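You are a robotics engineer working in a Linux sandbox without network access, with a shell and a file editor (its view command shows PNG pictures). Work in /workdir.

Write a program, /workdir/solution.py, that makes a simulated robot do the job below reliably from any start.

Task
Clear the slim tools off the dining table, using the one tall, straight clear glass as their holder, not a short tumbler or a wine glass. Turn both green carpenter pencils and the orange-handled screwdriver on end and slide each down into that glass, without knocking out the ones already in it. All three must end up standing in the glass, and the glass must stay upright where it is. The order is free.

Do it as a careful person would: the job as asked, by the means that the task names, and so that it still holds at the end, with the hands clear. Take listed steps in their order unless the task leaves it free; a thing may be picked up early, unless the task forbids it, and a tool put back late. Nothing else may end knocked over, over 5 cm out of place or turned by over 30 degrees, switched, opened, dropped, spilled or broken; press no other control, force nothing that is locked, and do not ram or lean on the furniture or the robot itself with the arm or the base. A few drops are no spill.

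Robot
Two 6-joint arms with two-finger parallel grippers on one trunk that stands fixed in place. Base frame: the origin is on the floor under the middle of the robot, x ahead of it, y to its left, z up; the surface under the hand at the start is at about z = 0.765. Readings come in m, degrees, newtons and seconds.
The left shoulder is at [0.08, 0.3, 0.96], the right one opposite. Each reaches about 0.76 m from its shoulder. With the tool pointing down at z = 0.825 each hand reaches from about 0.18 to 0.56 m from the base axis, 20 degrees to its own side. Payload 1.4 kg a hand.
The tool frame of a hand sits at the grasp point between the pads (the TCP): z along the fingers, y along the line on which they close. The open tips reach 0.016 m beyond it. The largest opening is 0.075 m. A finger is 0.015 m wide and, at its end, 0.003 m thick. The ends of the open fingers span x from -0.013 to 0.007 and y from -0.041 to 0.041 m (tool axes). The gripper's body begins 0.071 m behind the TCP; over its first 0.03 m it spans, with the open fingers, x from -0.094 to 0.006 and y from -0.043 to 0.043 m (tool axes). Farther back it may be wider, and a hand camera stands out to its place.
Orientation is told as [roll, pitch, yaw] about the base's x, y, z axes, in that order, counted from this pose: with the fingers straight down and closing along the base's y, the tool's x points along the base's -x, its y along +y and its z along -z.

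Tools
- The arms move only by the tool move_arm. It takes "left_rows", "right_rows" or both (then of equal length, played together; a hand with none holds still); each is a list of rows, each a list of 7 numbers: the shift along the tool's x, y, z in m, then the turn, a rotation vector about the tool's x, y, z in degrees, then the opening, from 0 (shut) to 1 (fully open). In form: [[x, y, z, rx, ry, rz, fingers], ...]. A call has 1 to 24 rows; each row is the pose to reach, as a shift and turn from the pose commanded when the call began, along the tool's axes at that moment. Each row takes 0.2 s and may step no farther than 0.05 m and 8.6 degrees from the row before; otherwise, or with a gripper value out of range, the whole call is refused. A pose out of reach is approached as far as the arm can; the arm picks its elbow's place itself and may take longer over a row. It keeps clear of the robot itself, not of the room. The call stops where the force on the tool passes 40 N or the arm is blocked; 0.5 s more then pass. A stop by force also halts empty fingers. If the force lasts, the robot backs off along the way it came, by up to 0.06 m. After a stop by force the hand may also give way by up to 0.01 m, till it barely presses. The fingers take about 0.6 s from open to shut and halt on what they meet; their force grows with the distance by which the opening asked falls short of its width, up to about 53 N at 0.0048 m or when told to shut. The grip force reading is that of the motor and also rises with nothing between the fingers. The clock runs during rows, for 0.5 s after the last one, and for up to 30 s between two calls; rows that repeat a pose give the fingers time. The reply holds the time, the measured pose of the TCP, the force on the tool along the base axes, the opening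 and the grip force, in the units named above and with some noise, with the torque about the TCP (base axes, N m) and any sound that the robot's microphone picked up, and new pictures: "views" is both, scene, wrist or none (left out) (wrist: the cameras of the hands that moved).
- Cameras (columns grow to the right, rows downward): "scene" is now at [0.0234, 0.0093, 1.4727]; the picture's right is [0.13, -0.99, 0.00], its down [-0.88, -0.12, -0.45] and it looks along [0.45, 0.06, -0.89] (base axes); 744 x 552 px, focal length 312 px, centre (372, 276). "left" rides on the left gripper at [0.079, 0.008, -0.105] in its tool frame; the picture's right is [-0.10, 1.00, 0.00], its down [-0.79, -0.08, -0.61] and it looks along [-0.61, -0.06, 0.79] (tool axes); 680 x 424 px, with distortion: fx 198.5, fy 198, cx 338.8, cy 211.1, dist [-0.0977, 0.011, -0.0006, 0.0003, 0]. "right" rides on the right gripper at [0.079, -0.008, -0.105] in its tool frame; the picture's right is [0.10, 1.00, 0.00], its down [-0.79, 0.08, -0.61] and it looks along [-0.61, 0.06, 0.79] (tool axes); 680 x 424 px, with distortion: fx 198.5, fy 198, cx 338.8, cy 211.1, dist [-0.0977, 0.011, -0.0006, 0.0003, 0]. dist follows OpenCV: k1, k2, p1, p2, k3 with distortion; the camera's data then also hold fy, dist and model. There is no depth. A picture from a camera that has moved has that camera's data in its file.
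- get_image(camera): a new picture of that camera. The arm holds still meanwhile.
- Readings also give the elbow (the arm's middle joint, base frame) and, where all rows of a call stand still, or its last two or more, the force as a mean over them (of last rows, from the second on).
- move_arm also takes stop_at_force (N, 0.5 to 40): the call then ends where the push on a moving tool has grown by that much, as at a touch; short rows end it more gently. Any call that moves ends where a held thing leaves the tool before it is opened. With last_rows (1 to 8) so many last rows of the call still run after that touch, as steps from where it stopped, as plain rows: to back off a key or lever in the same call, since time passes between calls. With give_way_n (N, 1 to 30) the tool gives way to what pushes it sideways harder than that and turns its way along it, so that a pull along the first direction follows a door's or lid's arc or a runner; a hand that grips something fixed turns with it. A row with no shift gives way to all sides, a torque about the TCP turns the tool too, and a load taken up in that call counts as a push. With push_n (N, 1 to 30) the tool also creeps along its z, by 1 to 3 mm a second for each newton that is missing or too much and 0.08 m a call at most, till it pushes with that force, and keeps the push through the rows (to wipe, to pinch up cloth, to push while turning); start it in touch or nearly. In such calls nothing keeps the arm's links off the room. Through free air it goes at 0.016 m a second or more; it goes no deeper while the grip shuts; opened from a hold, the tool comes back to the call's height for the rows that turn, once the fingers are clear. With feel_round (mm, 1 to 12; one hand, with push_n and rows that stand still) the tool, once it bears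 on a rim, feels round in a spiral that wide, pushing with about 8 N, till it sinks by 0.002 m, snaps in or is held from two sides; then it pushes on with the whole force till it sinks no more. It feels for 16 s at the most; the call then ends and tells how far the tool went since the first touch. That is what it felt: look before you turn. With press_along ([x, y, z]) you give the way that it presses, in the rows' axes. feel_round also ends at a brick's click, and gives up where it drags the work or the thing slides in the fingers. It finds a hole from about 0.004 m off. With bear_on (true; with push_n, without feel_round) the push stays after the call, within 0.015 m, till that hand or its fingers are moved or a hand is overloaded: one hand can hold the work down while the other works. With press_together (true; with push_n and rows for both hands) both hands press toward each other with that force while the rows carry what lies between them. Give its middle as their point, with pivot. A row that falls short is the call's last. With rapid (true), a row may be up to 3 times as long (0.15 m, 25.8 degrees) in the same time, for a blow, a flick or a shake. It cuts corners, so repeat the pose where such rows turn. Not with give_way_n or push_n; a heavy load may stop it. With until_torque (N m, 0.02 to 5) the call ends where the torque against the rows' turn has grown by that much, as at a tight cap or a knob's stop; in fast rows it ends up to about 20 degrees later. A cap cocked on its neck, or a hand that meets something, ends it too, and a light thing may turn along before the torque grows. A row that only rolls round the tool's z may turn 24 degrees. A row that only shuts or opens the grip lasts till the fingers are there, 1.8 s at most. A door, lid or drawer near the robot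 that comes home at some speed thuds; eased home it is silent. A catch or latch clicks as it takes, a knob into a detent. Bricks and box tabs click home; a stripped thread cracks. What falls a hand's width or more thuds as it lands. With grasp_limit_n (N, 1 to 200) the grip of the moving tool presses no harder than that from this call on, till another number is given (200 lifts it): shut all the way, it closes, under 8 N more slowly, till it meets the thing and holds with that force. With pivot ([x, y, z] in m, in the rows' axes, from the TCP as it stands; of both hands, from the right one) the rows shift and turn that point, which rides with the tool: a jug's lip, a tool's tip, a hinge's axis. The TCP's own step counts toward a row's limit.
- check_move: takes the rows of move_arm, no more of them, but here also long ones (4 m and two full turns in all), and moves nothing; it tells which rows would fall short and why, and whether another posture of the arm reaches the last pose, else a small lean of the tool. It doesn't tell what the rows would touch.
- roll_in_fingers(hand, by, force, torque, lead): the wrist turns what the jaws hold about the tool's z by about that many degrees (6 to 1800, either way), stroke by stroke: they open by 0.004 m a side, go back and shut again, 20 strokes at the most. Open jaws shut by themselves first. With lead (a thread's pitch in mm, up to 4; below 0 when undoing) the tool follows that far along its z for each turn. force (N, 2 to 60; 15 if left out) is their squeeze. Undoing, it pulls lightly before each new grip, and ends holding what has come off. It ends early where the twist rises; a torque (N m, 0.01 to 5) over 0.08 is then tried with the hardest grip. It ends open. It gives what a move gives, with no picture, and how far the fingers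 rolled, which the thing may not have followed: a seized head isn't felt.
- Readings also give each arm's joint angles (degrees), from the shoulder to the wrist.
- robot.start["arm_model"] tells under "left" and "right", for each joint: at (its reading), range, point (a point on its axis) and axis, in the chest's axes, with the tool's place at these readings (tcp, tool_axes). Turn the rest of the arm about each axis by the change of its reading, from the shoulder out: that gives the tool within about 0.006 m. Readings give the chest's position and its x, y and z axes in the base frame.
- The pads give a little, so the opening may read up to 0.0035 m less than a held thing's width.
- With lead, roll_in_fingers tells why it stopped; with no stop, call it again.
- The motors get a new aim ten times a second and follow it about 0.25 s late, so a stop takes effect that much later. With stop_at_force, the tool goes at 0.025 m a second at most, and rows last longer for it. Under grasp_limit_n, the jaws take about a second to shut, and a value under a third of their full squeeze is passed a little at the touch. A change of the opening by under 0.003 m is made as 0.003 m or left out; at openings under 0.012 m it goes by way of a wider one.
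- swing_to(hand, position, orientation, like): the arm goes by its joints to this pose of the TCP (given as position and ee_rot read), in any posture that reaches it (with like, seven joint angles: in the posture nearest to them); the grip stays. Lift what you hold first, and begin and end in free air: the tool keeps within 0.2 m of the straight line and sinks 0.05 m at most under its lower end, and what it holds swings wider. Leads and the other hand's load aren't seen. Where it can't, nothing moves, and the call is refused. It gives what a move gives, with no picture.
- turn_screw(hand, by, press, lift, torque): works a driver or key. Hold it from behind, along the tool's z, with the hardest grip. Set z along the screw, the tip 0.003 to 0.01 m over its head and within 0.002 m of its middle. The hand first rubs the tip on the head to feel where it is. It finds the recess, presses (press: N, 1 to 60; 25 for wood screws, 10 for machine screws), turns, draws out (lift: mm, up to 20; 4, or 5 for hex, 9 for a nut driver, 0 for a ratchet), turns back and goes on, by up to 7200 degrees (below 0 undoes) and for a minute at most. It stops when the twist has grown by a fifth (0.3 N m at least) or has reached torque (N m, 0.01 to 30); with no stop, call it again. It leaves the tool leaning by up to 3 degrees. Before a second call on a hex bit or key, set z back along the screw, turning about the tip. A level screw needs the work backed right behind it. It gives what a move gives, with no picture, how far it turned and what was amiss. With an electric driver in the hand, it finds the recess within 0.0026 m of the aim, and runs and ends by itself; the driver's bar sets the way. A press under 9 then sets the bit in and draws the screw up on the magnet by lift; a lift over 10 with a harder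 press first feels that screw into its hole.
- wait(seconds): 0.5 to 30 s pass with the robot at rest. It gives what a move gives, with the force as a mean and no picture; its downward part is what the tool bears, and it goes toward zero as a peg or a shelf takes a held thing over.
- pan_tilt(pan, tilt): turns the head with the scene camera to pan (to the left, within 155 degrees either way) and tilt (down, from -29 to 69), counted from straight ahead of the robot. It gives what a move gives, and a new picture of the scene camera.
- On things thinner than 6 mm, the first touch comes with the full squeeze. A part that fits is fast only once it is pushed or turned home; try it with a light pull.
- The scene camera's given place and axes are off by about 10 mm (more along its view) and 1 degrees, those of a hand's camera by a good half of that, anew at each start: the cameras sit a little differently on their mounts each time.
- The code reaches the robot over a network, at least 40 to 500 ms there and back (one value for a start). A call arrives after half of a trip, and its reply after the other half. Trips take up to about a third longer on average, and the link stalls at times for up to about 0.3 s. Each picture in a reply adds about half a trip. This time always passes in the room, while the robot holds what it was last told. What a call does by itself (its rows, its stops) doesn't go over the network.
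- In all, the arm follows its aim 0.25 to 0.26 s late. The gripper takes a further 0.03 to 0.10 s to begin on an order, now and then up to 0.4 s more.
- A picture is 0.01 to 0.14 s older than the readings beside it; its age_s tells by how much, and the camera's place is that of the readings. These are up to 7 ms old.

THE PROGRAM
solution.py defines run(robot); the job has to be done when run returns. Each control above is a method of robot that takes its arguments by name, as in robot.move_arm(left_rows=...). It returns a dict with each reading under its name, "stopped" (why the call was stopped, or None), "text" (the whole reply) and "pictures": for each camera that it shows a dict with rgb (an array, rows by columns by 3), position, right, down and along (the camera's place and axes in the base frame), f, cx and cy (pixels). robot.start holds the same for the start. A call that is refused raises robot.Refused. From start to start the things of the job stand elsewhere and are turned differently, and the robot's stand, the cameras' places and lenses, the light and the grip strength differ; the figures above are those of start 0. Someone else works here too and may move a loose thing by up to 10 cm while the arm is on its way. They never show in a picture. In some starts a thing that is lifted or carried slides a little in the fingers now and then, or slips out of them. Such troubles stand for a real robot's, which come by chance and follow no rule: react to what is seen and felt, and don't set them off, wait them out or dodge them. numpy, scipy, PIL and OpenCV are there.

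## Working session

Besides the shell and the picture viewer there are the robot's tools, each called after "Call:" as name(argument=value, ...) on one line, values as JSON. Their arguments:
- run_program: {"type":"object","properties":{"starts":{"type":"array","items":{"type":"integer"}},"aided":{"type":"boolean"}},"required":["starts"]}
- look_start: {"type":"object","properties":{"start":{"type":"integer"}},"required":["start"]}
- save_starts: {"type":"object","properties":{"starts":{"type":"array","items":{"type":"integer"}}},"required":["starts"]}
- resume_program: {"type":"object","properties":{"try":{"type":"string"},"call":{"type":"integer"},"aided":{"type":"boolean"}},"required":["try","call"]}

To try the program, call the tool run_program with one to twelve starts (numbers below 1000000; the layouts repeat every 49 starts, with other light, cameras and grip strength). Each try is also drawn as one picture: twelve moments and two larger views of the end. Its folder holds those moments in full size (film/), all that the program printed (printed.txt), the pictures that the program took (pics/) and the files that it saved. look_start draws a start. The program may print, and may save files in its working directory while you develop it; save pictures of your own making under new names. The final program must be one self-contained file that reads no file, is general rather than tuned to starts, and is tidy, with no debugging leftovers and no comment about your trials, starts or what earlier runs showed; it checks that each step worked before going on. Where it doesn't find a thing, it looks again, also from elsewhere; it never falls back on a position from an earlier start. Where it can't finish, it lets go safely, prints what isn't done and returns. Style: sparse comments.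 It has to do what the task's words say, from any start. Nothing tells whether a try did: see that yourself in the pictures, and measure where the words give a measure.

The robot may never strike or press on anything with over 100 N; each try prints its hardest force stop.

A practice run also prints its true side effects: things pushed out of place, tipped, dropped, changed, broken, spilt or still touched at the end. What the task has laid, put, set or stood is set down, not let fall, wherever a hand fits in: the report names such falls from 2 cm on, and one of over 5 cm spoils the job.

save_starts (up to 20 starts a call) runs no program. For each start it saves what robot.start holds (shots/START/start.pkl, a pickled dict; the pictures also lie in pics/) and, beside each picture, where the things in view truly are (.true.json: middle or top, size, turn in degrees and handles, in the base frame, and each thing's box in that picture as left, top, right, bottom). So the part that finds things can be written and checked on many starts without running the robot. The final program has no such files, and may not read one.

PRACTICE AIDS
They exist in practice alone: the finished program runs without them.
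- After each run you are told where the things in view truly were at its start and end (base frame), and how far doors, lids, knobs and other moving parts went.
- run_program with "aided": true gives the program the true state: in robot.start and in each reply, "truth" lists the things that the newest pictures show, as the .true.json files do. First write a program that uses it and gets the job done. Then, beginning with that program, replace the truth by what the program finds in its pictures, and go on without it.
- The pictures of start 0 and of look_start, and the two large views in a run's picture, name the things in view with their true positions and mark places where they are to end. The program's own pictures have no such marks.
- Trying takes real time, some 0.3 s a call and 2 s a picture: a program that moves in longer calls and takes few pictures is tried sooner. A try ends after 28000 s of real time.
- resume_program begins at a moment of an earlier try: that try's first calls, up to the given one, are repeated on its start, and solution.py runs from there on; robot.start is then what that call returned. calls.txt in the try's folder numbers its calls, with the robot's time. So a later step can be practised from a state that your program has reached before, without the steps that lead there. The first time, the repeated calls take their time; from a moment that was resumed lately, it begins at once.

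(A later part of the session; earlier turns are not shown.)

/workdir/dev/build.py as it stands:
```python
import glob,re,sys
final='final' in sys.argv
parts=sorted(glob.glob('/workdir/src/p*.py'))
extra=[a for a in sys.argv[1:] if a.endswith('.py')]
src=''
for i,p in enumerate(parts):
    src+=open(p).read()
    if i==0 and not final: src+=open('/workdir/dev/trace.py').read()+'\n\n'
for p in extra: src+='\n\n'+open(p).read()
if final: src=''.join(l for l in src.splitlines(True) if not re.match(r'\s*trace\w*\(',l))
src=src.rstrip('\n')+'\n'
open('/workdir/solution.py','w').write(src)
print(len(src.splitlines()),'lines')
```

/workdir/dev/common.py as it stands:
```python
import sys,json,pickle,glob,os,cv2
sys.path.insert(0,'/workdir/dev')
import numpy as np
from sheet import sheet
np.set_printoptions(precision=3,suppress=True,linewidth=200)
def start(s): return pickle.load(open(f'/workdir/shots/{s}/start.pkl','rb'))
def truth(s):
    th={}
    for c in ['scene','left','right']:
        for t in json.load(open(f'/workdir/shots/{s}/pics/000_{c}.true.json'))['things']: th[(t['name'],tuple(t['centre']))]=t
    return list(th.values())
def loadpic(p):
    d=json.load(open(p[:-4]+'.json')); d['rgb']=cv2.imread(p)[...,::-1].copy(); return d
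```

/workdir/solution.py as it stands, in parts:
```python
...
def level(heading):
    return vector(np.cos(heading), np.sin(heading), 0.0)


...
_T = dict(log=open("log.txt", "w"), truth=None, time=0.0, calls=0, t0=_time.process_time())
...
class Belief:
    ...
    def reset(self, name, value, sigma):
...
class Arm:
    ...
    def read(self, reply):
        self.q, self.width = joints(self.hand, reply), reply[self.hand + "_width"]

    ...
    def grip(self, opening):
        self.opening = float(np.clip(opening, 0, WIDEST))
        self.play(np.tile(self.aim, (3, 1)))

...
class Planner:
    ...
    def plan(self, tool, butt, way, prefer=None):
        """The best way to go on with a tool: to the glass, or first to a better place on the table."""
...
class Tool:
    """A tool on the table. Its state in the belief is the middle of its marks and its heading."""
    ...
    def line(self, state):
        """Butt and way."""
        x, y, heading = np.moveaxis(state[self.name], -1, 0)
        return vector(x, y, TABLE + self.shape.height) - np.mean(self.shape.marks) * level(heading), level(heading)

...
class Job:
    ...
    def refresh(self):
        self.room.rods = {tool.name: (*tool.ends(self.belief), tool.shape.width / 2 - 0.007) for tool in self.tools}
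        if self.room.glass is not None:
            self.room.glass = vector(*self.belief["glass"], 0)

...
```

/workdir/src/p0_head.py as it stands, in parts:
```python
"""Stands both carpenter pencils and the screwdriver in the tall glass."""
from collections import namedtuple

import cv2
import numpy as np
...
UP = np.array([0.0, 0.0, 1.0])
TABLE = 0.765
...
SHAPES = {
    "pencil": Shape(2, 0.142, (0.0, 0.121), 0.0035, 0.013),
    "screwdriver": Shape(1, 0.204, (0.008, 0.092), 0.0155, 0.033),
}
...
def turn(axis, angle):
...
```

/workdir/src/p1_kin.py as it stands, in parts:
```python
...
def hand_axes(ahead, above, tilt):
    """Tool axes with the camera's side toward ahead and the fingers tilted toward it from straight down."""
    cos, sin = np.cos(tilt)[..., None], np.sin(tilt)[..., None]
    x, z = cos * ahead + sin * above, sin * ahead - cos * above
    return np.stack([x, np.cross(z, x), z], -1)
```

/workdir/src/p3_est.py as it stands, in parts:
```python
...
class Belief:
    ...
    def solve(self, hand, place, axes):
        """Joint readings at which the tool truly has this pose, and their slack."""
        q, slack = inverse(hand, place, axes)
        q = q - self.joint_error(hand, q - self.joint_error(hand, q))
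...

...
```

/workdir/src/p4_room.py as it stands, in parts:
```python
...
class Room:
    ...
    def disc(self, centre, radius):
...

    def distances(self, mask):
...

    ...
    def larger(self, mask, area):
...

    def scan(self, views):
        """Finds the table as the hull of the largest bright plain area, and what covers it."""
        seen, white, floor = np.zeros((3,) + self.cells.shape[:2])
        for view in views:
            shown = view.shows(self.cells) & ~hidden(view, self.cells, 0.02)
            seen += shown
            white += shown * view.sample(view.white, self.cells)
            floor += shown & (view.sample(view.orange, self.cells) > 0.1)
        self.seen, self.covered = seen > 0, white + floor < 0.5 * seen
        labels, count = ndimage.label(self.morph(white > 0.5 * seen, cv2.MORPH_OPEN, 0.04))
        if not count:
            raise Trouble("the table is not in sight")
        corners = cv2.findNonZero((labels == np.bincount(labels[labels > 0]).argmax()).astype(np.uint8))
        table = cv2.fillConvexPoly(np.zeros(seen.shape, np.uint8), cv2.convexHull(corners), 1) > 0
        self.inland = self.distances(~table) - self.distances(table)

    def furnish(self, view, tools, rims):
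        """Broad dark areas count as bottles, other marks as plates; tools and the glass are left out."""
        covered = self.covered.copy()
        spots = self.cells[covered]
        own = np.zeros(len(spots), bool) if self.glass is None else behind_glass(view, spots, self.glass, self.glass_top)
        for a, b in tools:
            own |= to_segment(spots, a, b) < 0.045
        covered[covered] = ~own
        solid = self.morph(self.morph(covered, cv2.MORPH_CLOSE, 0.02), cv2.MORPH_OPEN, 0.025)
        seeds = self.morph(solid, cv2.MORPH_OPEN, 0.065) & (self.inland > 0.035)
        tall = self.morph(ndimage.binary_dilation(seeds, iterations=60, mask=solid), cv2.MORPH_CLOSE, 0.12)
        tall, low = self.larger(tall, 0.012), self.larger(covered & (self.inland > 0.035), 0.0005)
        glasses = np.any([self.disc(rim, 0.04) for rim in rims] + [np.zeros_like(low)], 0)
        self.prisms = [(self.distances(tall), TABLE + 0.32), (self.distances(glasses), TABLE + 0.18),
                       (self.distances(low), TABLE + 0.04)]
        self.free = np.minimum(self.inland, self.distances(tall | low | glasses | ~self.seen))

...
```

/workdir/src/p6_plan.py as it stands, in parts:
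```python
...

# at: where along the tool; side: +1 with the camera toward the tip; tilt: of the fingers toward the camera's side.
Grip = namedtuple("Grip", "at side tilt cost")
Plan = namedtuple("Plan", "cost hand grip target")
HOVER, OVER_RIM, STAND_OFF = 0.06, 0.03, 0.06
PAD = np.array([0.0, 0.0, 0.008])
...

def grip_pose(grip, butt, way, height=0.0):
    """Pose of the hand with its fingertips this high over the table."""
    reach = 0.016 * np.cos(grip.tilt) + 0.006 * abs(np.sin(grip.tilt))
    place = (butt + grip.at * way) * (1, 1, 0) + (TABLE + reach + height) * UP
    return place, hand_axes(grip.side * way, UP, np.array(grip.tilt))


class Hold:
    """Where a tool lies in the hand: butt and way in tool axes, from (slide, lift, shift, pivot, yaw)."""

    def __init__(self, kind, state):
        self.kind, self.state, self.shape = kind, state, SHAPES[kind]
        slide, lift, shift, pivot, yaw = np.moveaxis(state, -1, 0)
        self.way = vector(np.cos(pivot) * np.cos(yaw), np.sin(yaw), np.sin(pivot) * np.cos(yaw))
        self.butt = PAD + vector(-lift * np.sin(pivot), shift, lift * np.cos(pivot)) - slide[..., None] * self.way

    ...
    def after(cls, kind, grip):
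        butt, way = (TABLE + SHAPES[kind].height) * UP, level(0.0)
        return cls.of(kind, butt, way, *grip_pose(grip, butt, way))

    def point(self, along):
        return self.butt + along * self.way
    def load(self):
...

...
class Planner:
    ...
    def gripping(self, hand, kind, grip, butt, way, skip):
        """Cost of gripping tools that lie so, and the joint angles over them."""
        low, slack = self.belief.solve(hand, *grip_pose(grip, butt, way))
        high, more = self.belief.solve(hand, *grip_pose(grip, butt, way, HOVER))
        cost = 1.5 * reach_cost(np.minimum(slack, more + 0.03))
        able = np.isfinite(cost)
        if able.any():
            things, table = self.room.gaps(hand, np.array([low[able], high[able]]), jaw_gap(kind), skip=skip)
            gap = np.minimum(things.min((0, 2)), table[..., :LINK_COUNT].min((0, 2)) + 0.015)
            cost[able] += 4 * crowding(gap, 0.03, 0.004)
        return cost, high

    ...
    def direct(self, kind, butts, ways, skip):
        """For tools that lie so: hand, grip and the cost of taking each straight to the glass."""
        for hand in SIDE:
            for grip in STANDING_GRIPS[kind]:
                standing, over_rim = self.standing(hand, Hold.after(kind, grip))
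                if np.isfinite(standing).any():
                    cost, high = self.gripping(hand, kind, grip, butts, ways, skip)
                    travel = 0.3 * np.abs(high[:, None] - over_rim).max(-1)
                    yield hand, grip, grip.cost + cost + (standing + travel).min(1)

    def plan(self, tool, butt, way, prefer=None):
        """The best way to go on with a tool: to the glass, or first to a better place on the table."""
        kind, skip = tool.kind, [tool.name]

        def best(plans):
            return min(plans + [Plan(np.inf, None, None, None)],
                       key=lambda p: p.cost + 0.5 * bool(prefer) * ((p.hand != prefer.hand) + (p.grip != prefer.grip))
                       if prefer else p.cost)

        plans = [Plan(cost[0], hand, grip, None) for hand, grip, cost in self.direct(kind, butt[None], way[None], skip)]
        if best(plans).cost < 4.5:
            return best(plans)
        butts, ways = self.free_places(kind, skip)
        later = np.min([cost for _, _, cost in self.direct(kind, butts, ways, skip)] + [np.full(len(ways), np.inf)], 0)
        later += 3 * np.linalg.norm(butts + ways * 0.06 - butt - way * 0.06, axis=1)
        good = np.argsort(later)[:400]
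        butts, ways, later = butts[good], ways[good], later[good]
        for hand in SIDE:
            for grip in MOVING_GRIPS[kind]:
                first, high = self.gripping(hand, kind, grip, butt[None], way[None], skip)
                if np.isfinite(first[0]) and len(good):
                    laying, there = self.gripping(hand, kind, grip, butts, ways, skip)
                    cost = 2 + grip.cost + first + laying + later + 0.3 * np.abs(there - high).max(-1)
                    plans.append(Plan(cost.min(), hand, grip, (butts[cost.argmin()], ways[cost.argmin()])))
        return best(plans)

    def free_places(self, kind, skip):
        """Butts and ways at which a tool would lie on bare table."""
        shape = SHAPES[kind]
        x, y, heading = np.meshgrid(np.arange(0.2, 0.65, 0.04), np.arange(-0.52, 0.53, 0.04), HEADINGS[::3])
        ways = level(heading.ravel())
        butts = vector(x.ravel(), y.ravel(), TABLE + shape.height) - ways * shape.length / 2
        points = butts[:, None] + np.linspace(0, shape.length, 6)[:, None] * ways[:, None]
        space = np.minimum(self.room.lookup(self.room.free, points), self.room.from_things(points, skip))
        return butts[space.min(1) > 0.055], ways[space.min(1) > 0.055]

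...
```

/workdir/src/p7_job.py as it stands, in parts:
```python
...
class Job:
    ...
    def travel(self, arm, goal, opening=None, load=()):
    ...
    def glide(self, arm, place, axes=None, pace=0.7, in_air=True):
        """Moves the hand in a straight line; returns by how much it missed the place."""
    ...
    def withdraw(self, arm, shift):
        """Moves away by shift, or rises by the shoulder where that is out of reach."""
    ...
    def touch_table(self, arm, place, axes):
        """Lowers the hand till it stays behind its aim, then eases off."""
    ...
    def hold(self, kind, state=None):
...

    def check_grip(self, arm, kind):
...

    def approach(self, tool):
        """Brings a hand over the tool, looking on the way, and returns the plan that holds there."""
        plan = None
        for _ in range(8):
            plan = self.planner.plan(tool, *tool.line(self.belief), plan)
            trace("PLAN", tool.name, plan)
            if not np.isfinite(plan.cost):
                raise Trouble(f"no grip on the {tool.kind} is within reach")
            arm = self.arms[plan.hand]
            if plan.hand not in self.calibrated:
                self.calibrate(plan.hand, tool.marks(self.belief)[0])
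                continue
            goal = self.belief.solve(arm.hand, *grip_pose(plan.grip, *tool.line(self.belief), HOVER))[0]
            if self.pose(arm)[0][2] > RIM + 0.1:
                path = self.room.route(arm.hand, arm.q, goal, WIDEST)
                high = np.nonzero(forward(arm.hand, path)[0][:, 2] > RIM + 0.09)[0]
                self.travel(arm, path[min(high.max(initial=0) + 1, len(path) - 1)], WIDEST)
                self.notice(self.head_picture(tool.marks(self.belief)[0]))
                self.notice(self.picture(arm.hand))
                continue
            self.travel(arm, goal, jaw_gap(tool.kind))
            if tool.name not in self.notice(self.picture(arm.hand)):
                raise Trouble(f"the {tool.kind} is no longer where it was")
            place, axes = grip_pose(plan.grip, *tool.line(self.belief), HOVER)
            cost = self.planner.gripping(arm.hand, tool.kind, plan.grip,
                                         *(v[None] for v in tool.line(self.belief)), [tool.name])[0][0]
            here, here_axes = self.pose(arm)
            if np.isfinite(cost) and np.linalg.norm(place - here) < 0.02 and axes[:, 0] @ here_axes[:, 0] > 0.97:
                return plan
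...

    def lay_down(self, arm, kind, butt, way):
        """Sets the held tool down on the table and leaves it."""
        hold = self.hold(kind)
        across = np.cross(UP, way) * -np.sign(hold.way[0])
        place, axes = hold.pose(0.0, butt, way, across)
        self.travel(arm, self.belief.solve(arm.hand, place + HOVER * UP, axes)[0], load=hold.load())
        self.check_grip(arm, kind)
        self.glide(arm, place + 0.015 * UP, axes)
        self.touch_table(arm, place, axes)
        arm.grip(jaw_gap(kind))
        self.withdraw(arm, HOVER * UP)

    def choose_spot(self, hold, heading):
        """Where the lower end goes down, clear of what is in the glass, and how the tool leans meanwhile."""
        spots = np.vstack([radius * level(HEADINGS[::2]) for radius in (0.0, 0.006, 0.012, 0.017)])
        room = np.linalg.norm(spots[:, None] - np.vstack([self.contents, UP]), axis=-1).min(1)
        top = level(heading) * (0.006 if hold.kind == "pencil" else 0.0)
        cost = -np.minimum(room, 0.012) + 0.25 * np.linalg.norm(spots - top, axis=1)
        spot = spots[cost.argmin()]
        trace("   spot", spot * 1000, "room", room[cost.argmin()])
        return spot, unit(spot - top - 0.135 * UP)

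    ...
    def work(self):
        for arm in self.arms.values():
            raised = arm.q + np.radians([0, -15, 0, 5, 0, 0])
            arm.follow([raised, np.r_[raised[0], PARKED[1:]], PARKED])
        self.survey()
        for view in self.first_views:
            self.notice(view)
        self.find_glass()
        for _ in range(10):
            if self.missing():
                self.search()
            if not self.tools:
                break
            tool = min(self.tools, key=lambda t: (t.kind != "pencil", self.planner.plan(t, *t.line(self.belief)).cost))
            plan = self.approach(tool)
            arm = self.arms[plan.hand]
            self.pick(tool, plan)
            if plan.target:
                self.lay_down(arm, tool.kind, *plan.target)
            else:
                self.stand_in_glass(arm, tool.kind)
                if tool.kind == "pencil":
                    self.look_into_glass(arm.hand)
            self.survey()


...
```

View /workdir/dev/a.png

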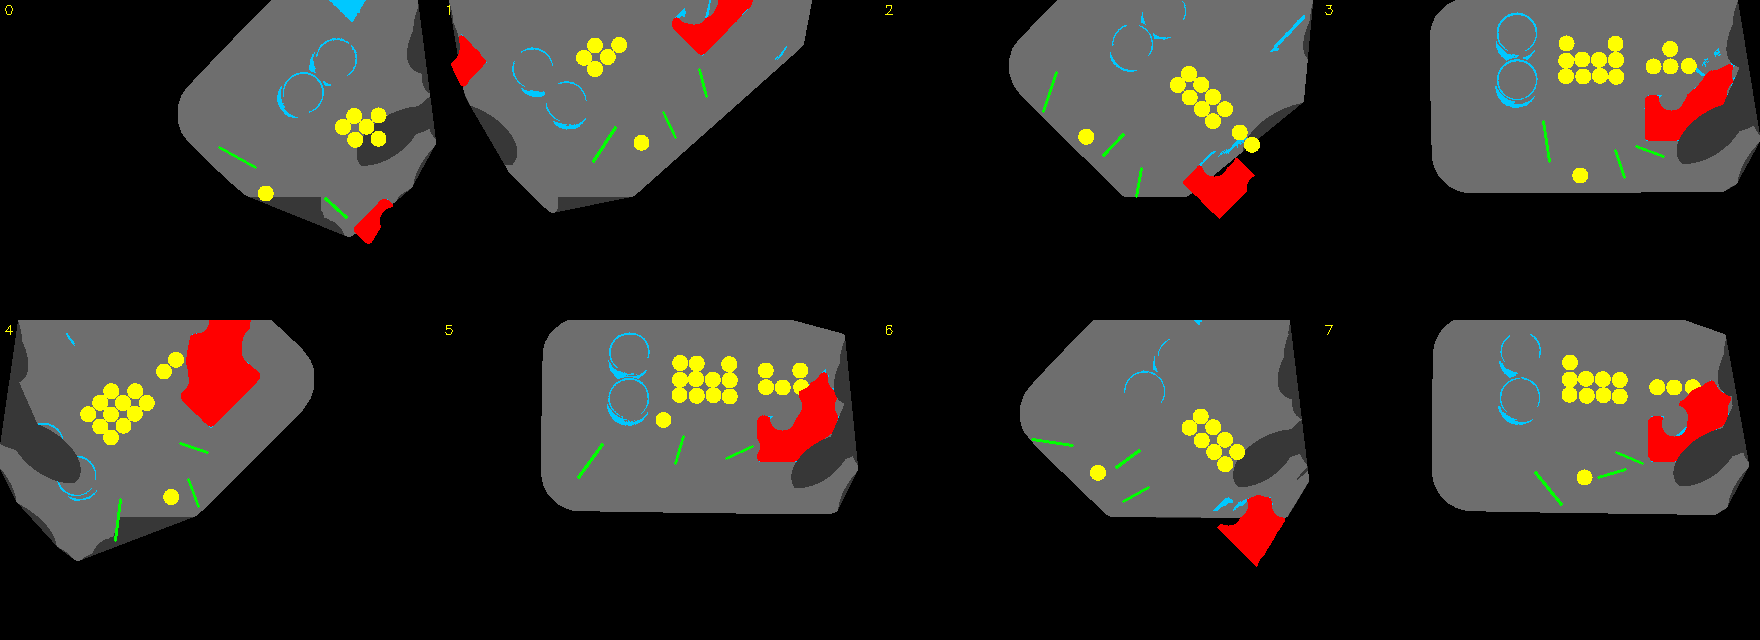

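```bash
cd /workdir && python3 - <<'E'
s=open('src/p4_room.py').read()
s=s.replace('''        tall, low = self.larger(tall, 0.012), self.larger(covered & (self.inland > 0.035), 0.0005)
''','''        tall, low = self.hulls(self.larger(tall, 0.012)), self.larger(covered & (self.inland > 0.035), 0.0005)
        tall |= (self.distances(tall) < 0.06) & ~self.seen
''')
s=s.replace('''    def scan(self, views):''','''    def hulls(self, mask):
        outlines = cv2.findContours(mask.astype(np.uint8), cv2.RETR_EXTERNAL, cv2.CHAIN_APPROX_SIMPLE)[0]
        filled = np.zeros(mask.shape, np.uint8)
        for outline in outlines:
            cv2.fillConvexPoly(filled, cv2.convexHull(outline), 1)
        return filled > 0

    def scan(self, views):''')
s=s.replace('''        corners = cv2.findNonZero((labels == np.bincount(labels[labels > 0]).argmax()).astype(np.uint8))
        table = cv2.fillConvexPoly(np.zeros(seen.shape, np.uint8), cv2.convexHull(corners), 1) > 0
''','''        table = self.hulls(labels == np.bincount(labels[labels > 0]).argmax())
''')
open('src/p4_room.py','w').write(s)
E
python3 dev/build.py; python3 dev/t9.py | grep look | cut -c1-150 | head -3
cat > dev/t10.py <<'E'
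import os,sys; os.chdir('/tmp'); sys.path.insert(0,'/workdir'); sys.path.insert(0,'/workdir/dev')
from common import *
import solution as S, time, types
S._T['log']=open(os.devnull,'w')
for s in ([int(a) for a in sys.argv[1:]] or range(40)):
    st=start(s); th=truth(s)
    job=S.Job(types.SimpleNamespace(start=st)); r=job.room
    tall=np.zeros(r.cells.shape[:2],bool)
    for t in th:
        if 'bottle' in t['name']: tall|=r.disc(t['centre'],0.05)
    r.prisms=[(r.distances(tall),1.08)]; r.inland=np.ones(tall.shape); r.free=np.minimum(r.distances(tall),r.cells[...,0]-0.17)
    job.belief.reset('glass',[t for t in th if t['name']=='tall glass'][0]['centre'][:2],0.01); r.glass=np.zeros(3)
    for t in th:
        for k in S.SHAPES:
            if k in t['name']:
                tool=S.Tool(k,f'{k}{len(job.tools)}'); w=S.level(np.radians(t['yaw'])); mid=t['centre']+w*(np.mean(tool.shape.marks)-tool.shape.length/2)
                job.belief.reset(tool.name,[mid[0],mid[1],np.radians(t['yaw'])],0.01); job.tools.append(tool)
    job.refresh(); out=[]; t0=time.time()
    for tool in sorted(job.tools,key=lambda t:t.kind):
        p=job.planner.plan(tool,*tool.line(job.belief))
        out.append(f"{tool.kind[0]} {p.cost:4.1f} "+(f"{p.hand[0]} {p.grip.at:.3f} {p.grip.side:+d} {np.degrees(p.grip.tilt):3.0f} {'RELAY' if p.target else '     '}" if p.hand else '-'))
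    print(s,' | '.join(out),f'{time.time()-t0:.1f}s')
E
python3 dev/t10.py
```

```text
1459 lines
[  0    0.0]   look   | pencil 1: [ 2. -1.] -0d | screwdriver 2: [-2.  2.] 1d
[  0    0.0]   look   | pencil 1: [-0. -2.] -0d | pencil 2: [ 3. -1.] -0d | screwdriver 3: [ 0. -5.] -3d
[  0    0.0]   look   | pencil 1: [-1. -0.] 1d | pencil 2: [-3.  1.] 0d | screwdriver 3: [-1. -2.] 2d
0 p  3.6 r 0.116 -1  28       | p  3.5 r 0.116 -1  28       | s  3.1 l 0.055 -1   0 RELAY 1.2s
1 p  5.3 r 0.065 +1  20 RELAY | p  5.4 r 0.065 -1   0 RELAY | s  3.0 r 0.055 -1   0 RELAY 3.1s
2 p  3.4 r 0.065 -1 -42 RELAY | p  inf l 0.011 +1  28       | s  2.7 l 0.055 -1   0 RELAY 3.7s
3 p  2.8 r 0.011 +1   0       | p  3.9 r 0.116 -1  28       | s  0.4 l 0.045 +1  25       0.3s
4 p  1.9 l 0.011 +1  10       | p  3.1 r 0.065 -1 -20 RELAY | s  2.9 l 0.055 +1 -20 RELAY 1.6s
5 p  1.7 r 0.011 +1  28       | p  1.5 l 0.011 +1  28       | s  3.2 l 0.055 -1   0 RELAY 1.2s
6 p  1.1 r 0.011 +1  20       | p  0.6 r 0.011 +1  28       | s  2.1 l 0.045 +1  25       0.3s
7 p  2.8 r 0.065 -1   0 RELAY | p  0.5 r 0.011 +1  28       | s  2.0 r 0.045 +1   5       1.5s
8 p  0.6 r 0.011 +1  28       | p  2.7 r 0.065 -1   0 RELAY | s  3.0 l 0.055 -1  20 RELAY 3.6s
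9 p  4.3 r 0.065 +1 -42 RELAY | p  3.8 r 0.116 -1  28       | s  1.2 l 0.045 +1   5       2.5s
10 p  2.0 r 0.011 +1  10       | p  0.7 r 0.011 +1  28       | s  3.0 l 0.055 +1 -20 RELAY 2.5s
11 p  2.0 r 0.011 +1  20       | p  1.8 r 0.011 +1  20       | s  5.5 l 0.135 +1 -20 RELAY 1.9s
12 p  2.0 r 0.011 +1  28       | p  1.4 r 0.011 +1  20       | s  0.5 l 0.045 +1  25       0.6s
13 p  4.7 r 0.105 -1 -42 RELAY | p  1.4 r 0.011 +1  20       | s  0.7 l 0.045 +1  25       2.1s
14 p  2.1 r 0.011 +1  28       | p  2.8 r 0.065 +1   0 RELAY | s  4.3 l 0.055 -1 -20 RELAY 3.7s
15 p  3.0 r 0.011 +1   0       | p  2.0 r 0.011 +1  10       | s  1.1 l 0.045 +1   5       0.6s
16 p  1.4 r 0.011 +1  20       | p  3.5 r 0.116 -1  28       | s  2.2 l 0.045 +1   5       0.6s
17 p  2.0 l 0.011 +1  10       | p  0.4 r 0.011 +1  28       | s  1.0 l 0.045 +1  15       0.7s
18 p  4.9 r 0.065 +1 -20 RELAY | p  4.8 r 0.065 -1 -20 RELAY | s  3.4 l 0.055 -1   0 RELAY 6.3s
19 p  1.2 r 0.011 +1  28       | p  2.8 r 0.011 +1   0       | s  2.8 l 0.055 -1   0 RELAY 2.1s
20 p  3.2 r 0.011 +1   0       | p  2.6 r 0.065 +1   0 RELAY | s  0.5 l 0.045 +1  25       2.7s
21 p  3.7 r 0.116 -1  28       | p  2.9 r 0.065 -1   0 RELAY | s  0.7 l 0.045 +1  15       2.8s
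22 p  4.4 l 0.011 +1   0       | p  0.6 r 0.011 +1  28       | s  0.4 l 0.045 +1  25       0.6s
23 p  3.1 r 0.065 -1 -20 RELAY | p  2.8 r 0.065 -1   0 RELAY | s  1.0 l 0.045 +1  15       4.2s
24 p  0.5 r 0.011 +1  28       | p  0.6 r 0.011 +1  28       | s  7.5 l 0.175 +1 -42 RELAY 1.8s
25 p  2.9 r 0.065 +1   0 RELAY | p  0.5 r 0.011 +1  28       | s  3.1 l 0.055 +1 -20 RELAY 4.1s
26 p  1.1 r 0.011 +1  20       | p  3.2 r 0.065 +1 -20 RELAY | s  2.4 r 0.045 +1  25       2.5s
27 p  3.9 r 0.011 +1  20       | p  1.3 r 0.011 +1  28       | s  3.9 r 0.055 +1 -42 RELAY 2.1s
28 p  3.3 l 0.065 -1   0 RELAY | p  5.6 r 0.015 -1 -42 RELAY | s  1.9 l 0.045 +1  25       4.4s
29 p  1.2 r 0.011 +1  28       | p  1.2 r 0.011 +1  28       | s  4.1 l 0.055 +1 -42 RELAY 2.2s
30 p  1.0 r 0.011 +1  20       | p  3.2 r 0.011 +1   0       | s  0.6 l 0.045 +1  25       0.6s
31 p  3.5 l 0.116 -1  28       | p  1.1 r 0.011 +1  20       | s  2.7 l 0.055 -1   0 RELAY 2.0s
32 p  2.0 r 0.011 +1  10       | p  2.7 r 0.065 -1   0 RELAY | s  2.4 l 0.045 +1  -5       2.6s
33 p  3.1 r 0.065 +1 -20 RELAY | p  3.4 r 0.011 +1   0       | s  3.0 l 0.055 -1  20 RELAY 4.1s
34 p  2.4 r 0.011 +1  10       | p  0.5 r 0.011 +1  28       | s  1.5 l 0.045 +1   5       0.5s
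35 p  3.5 l 0.116 -1  28       | p  1.3 r 0.011 +1  28       | s  0.3 l 0.045 +1  25       0.6s
36 p  5.0 r 0.065 +1 -20 RELAY | p  4.9 r 0.065 +1 -20 RELAY | s  3.9 l 0.055 -1   0 RELAY 3.5s
37 p  0.8 r 0.011 +1  28       | p  3.0 r 0.065 -1   0 RELAY | s  1.3 l 0.045 +1   5       1.6s
38 p  3.0 r 0.065 +1   0 RELAY | p  0.4 r 0.011 +1  28       | s  inf l 0.045 +1  25       2.4s
39 p  3.2 r 0.065 -1  20 RELAY | p  2.4 r 0.011 +1  10       | s  0.7 l 0.045 +1  25       1.5s
```

```bash
cd /workdir && python3 - <<'E'
s=open('src/p6_plan.py').read()
a=s.index('# at: where along'); b=s.index('class Hold')
s=s[:a]+'''# at: the fingertips' place along the tool; side: +1 with the camera toward the tool's tip; angles in degrees:
# tilt of the fingers toward the camera's side, lean about the tool's axis, skew about the vertical.
Grip = namedtuple("Grip", "at side tilt lean skew cost")
Plan = namedtuple("Plan", "cost hand grip target")
HOVER, OVER_RIM, STAND_OFF = 0.06, 0.03, 0.06
PAD = np.array([0.0, 0.0, 0.008])
HEADINGS = np.radians(np.arange(-180, 180, 7.5))
HEAD = np.array([0.02, 0.0, 1.47])

STANDING_GRIPS = {
    "pencil": [Grip(0.018, 1, 28, 0, 0, 0), Grip(0.017, 1, 20, 0, 0, 0.4), Grip(0.014, 1, 10, 0, 0, 1),
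               Grip(0.012, 1, 0, 0, 0, 1.6), Grip(0.113, -1, 28, 0, 0, 2), Grip(0.113, -1, 20, 0, 0, 2.6)],
    "screwdriver": [Grip(0.05, 1, tilt, lean, 0, (25 - tilt) / 30 + abs(lean) / 15)
                    for tilt, lean in product((25, 15, 5, -5), (0, 12, -12))],
}
MOVING_GRIPS = {
    kind: [Grip(at, side, tilt, lean, skew, abs(at - places[0]) / 0.04 + abs(tilt) / 60 + leans[lean] + abs(skew) / 15)
           for at, side, tilt, lean, skew in product(places, (1, -1), (20, 0, -20, -35, -45), leans, (0, 30, -30))]
    for kind, places, leans in (("pencil", (0.065, 0.012, 0.116), {0: 0, 8: 1.5, -8: 1.5}),
                                ("screwdriver", (0.055, 0.135, 0.18), {0: 0, 12: 0.4, -12: 0.4, 22: 1.5, -22: 1.5}))
}


def jaw_gap(kind, grip):
    return SHAPES[kind].width + (0.022 if kind == "pencil" else 0.028 - abs(grip.lean) * 0.0004) + abs(grip.skew) * 0.0004


def grip_pose(kind, grip, butt, way, height=0.0):
    """Pose of the open hand with its lowest fingertip this high over the table."""
    tilt, lean, skew = np.radians([grip.tilt, grip.lean, grip.skew])
    local = turn(2, skew) @ turn(0, lean) @ hand_axes(grip.side * level(0.0), UP, tilt)
    rise = np.abs(local[2]) @ (0.006, jaw_gap(kind, grip) / 2, 0.016)
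    offset = local[:, 2] * (0.016, min(rise - SHAPES[kind].height, 0.016), 0)
    frame = turn(2, np.arctan2(way[..., 1], way[..., 0]))
    return (butt + grip.at * way) * (1, 1, 0) - frame @ offset + (TABLE + rise + height) * UP, frame @ local


'''+s[b:]
s=s.replace("*grip_pose(grip, butt, way))\n\n    def point","*grip_pose(kind, grip._replace(skew=0), butt, way))\n\n    def point")
s=s.replace("grip_pose(grip, butt, way","grip_pose(kind, grip, butt, way")
s=s.replace("jaw_gap(kind), skip=skip","jaw_gap(kind, grip), skip=skip")
a=s.index('        for hand in SIDE:\n            for grip in MOVING'); b=s.index('    def free_places')
s=s[:a]+'''        takes = [(hand, grip, *self.gripping(hand, kind, grip, butt[None], way[None], skip))
                 for hand in SIDE for grip in MOVING_GRIPS[kind]]
        for hand, grip, first, high in sorted(takes, key=lambda take: take[1].cost + take[2][0])[:16]:
            if np.isfinite(first[0]) and len(good):
                laying, there = self.gripping(hand, kind, grip._replace(skew=0), butts, ways, skip)
                cost = 2 + grip.cost + first + laying + later + 0.3 * np.abs(there - high).max(-1)
                plans.append(Plan(cost.min(), hand, grip, (butts[cost.argmin()], ways[cost.argmin()])))
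        return best(plans)

'''+s[b:]
s=s.replace('''        def best(plans):
            return min(plans + [Plan(np.inf, None, None, None)],
                       key=lambda p: p.cost + 0.5 * bool(prefer) * ((p.hand != prefer.hand) + (p.grip != prefer.grip))
                       if prefer else p.cost)
''','''        def best(plans):
            return min([NO_PLAN] + plans, key=lambda p: p.cost + 0.5 * (p.hand != prefer.hand) + 0.5 * (p.grip != prefer.grip))
''').replace("prefer=None","prefer=NO_PLAN").replace('HOVER, OVER_RIM, STAND_OFF =','NO_PLAN = Plan(np.inf, None, None, None)\nHOVER, OVER_RIM, STAND_OFF =')
open('src/p6_plan.py','w').write(s)
s=open('src/p0_head.py').read()
s=s.replace("from collections import namedtuple\n","from collections import namedtuple\nfrom itertools import product\n")
open('src/p0_head.py','w').write(s)
s=open('src/p7_job.py').read()
s=s.replace("grip_pose(plan.grip","grip_pose(tool.kind, plan.grip").replace("plan = None","plan = NO_PLAN").replace("jaw_gap(tool.kind)","jaw_gap(tool.kind, plan.grip)")
a=s.index('    def lay_down'); b=s.index('    def choose_spot')
s=s[:a]+'''    def lay_down(self, arm, kind, plan):
        """Sets the held tool down on the table and leaves it."""
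        grip = plan.grip._replace(skew=0)
        place, axes = grip_pose(kind, grip, *plan.target)
        self.travel(arm, self.belief.solve(arm.hand, place + HOVER * UP, axes)[0], load=self.hold(kind).load())
        self.check_grip(arm, kind)
        self.glide(arm, place + 0.015 * UP, axes)
        self.touch_table(arm, place, axes)
        arm.grip(jaw_gap(kind, grip))
        self.withdraw(arm, HOVER * UP)

'''+s[b:]
s=s.replace("self.lay_down(arm, tool.kind, *plan.target)","self.lay_down(arm, tool.kind, plan)")
open('src/p7_job.py','w').write(s)
E
python3 dev/build.py;  python3 dev/t10.py 2 24 38 18 1 28 36 11
```

```text
1459 lines
2 p  3.3 r 0.065 -1 -2005 RELAY | p  inf - | s  2.7 l 0.055 -1   0 RELAY 15.8s
24 p  0.5 r 0.018 +1 1604       | p  0.6 r 0.018 +1 1604       | s  6.8 l 0.135 +1 -2578 RELAY 6.5s
38 p  3.0 r 0.065 +1   0 RELAY | p  0.4 r 0.018 +1 1604       | s  1.6 l 0.050 +1 859       4.3s
18 p  5.0 r 0.065 +1 -1146 RELAY | p  4.8 r 0.065 -1 -1146 RELAY | s  2.1 l 0.050 +1 286       7.9s
1 p  5.3 r 0.065 +1 1146 RELAY | p  5.4 r 0.065 -1   0 RELAY | s  2.9 l 0.050 +1 -286       6.5s
28 p  3.3 l 0.065 -1   0 RELAY | p  5.2 l 0.065 -1   0 RELAY | s  1.9 l 0.050 +1 1432       6.3s
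36 p  4.7 r 0.065 +1 -1146 RELAY | p  4.7 r 0.065 +1 -1146 RELAY | s  4.0 l 0.055 -1   0 RELAY 13.3s
11 p  1.9 r 0.017 +1 1146       | p  1.7 r 0.017 +1 1146       | s  3.7 l 0.050 +1 286       0.8s
```

Call:
run_program(starts=[12], aided=true)

```text
start 12: the program ran to its end; ended at 263 s after 121 calls; force stops 0; side effects: screwdriver is still touched; picture: runs/008_start12/film.png
truly, at the start (base frame, m): carpenter pencil middle [0.366, -0.076, 0.768], turned 83.0 degrees; tall glass middle [0.527, 0.047, 0.84], turned 113.0 degrees; carpenter pencil middle [0.342, -0.232, 0.768], turned -172.0 degrees; cross screwdriver middle [0.359, 0.375, 0.78], turned -43.0 degrees; vegetable oil bottle middle [0.55, -0.486, 0.905], turned 101.0 degrees; elderflower bottle middle [0.55, -0.574, 0.918], turned 109.0 degrees; blue-rimmed plate middle [0.735, 0.2, 0.786], turned 89.0 degrees; blue-rimmed plate middle [0.734, 0.2, 0.78], turned 91.0 degrees; blue-rimmed plate middle [0.734, 0.201, 0.773], turned 91.0 degrees; bottle tray middle [0.55, -0.62, 0.775], turned 90.0 degrees; condiment bottle middle [0.55, -0.662, 0.885], turned 85.0 degrees; wine glass middle [0.788, -0.467, 0.852], turned 93.0 degrees
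truly, at the end (base frame, m): carpenter pencil middle [0.537, 0.056, 0.848], turned -36.0 degrees; tall glass middle [0.527, 0.047, 0.84], turned 112.0 degrees; carpenter pencil middle [0.518, 0.054, 0.847], turned 3.0 degrees; cross screwdriver middle [0.472, 0.079, 1.04], turned 144.0 degrees; blue-rimmed plate middle [0.735, 0.2, 0.786], turned 89.0 degrees; blue-rimmed plate middle [0.734, 0.2, 0.78], turned 91.0 degrees; blue-rimmed plate middle [0.734, 0.201, 0.773], turned 91.0 degrees
Not done: the screwdriver or the glass is not in sight
```

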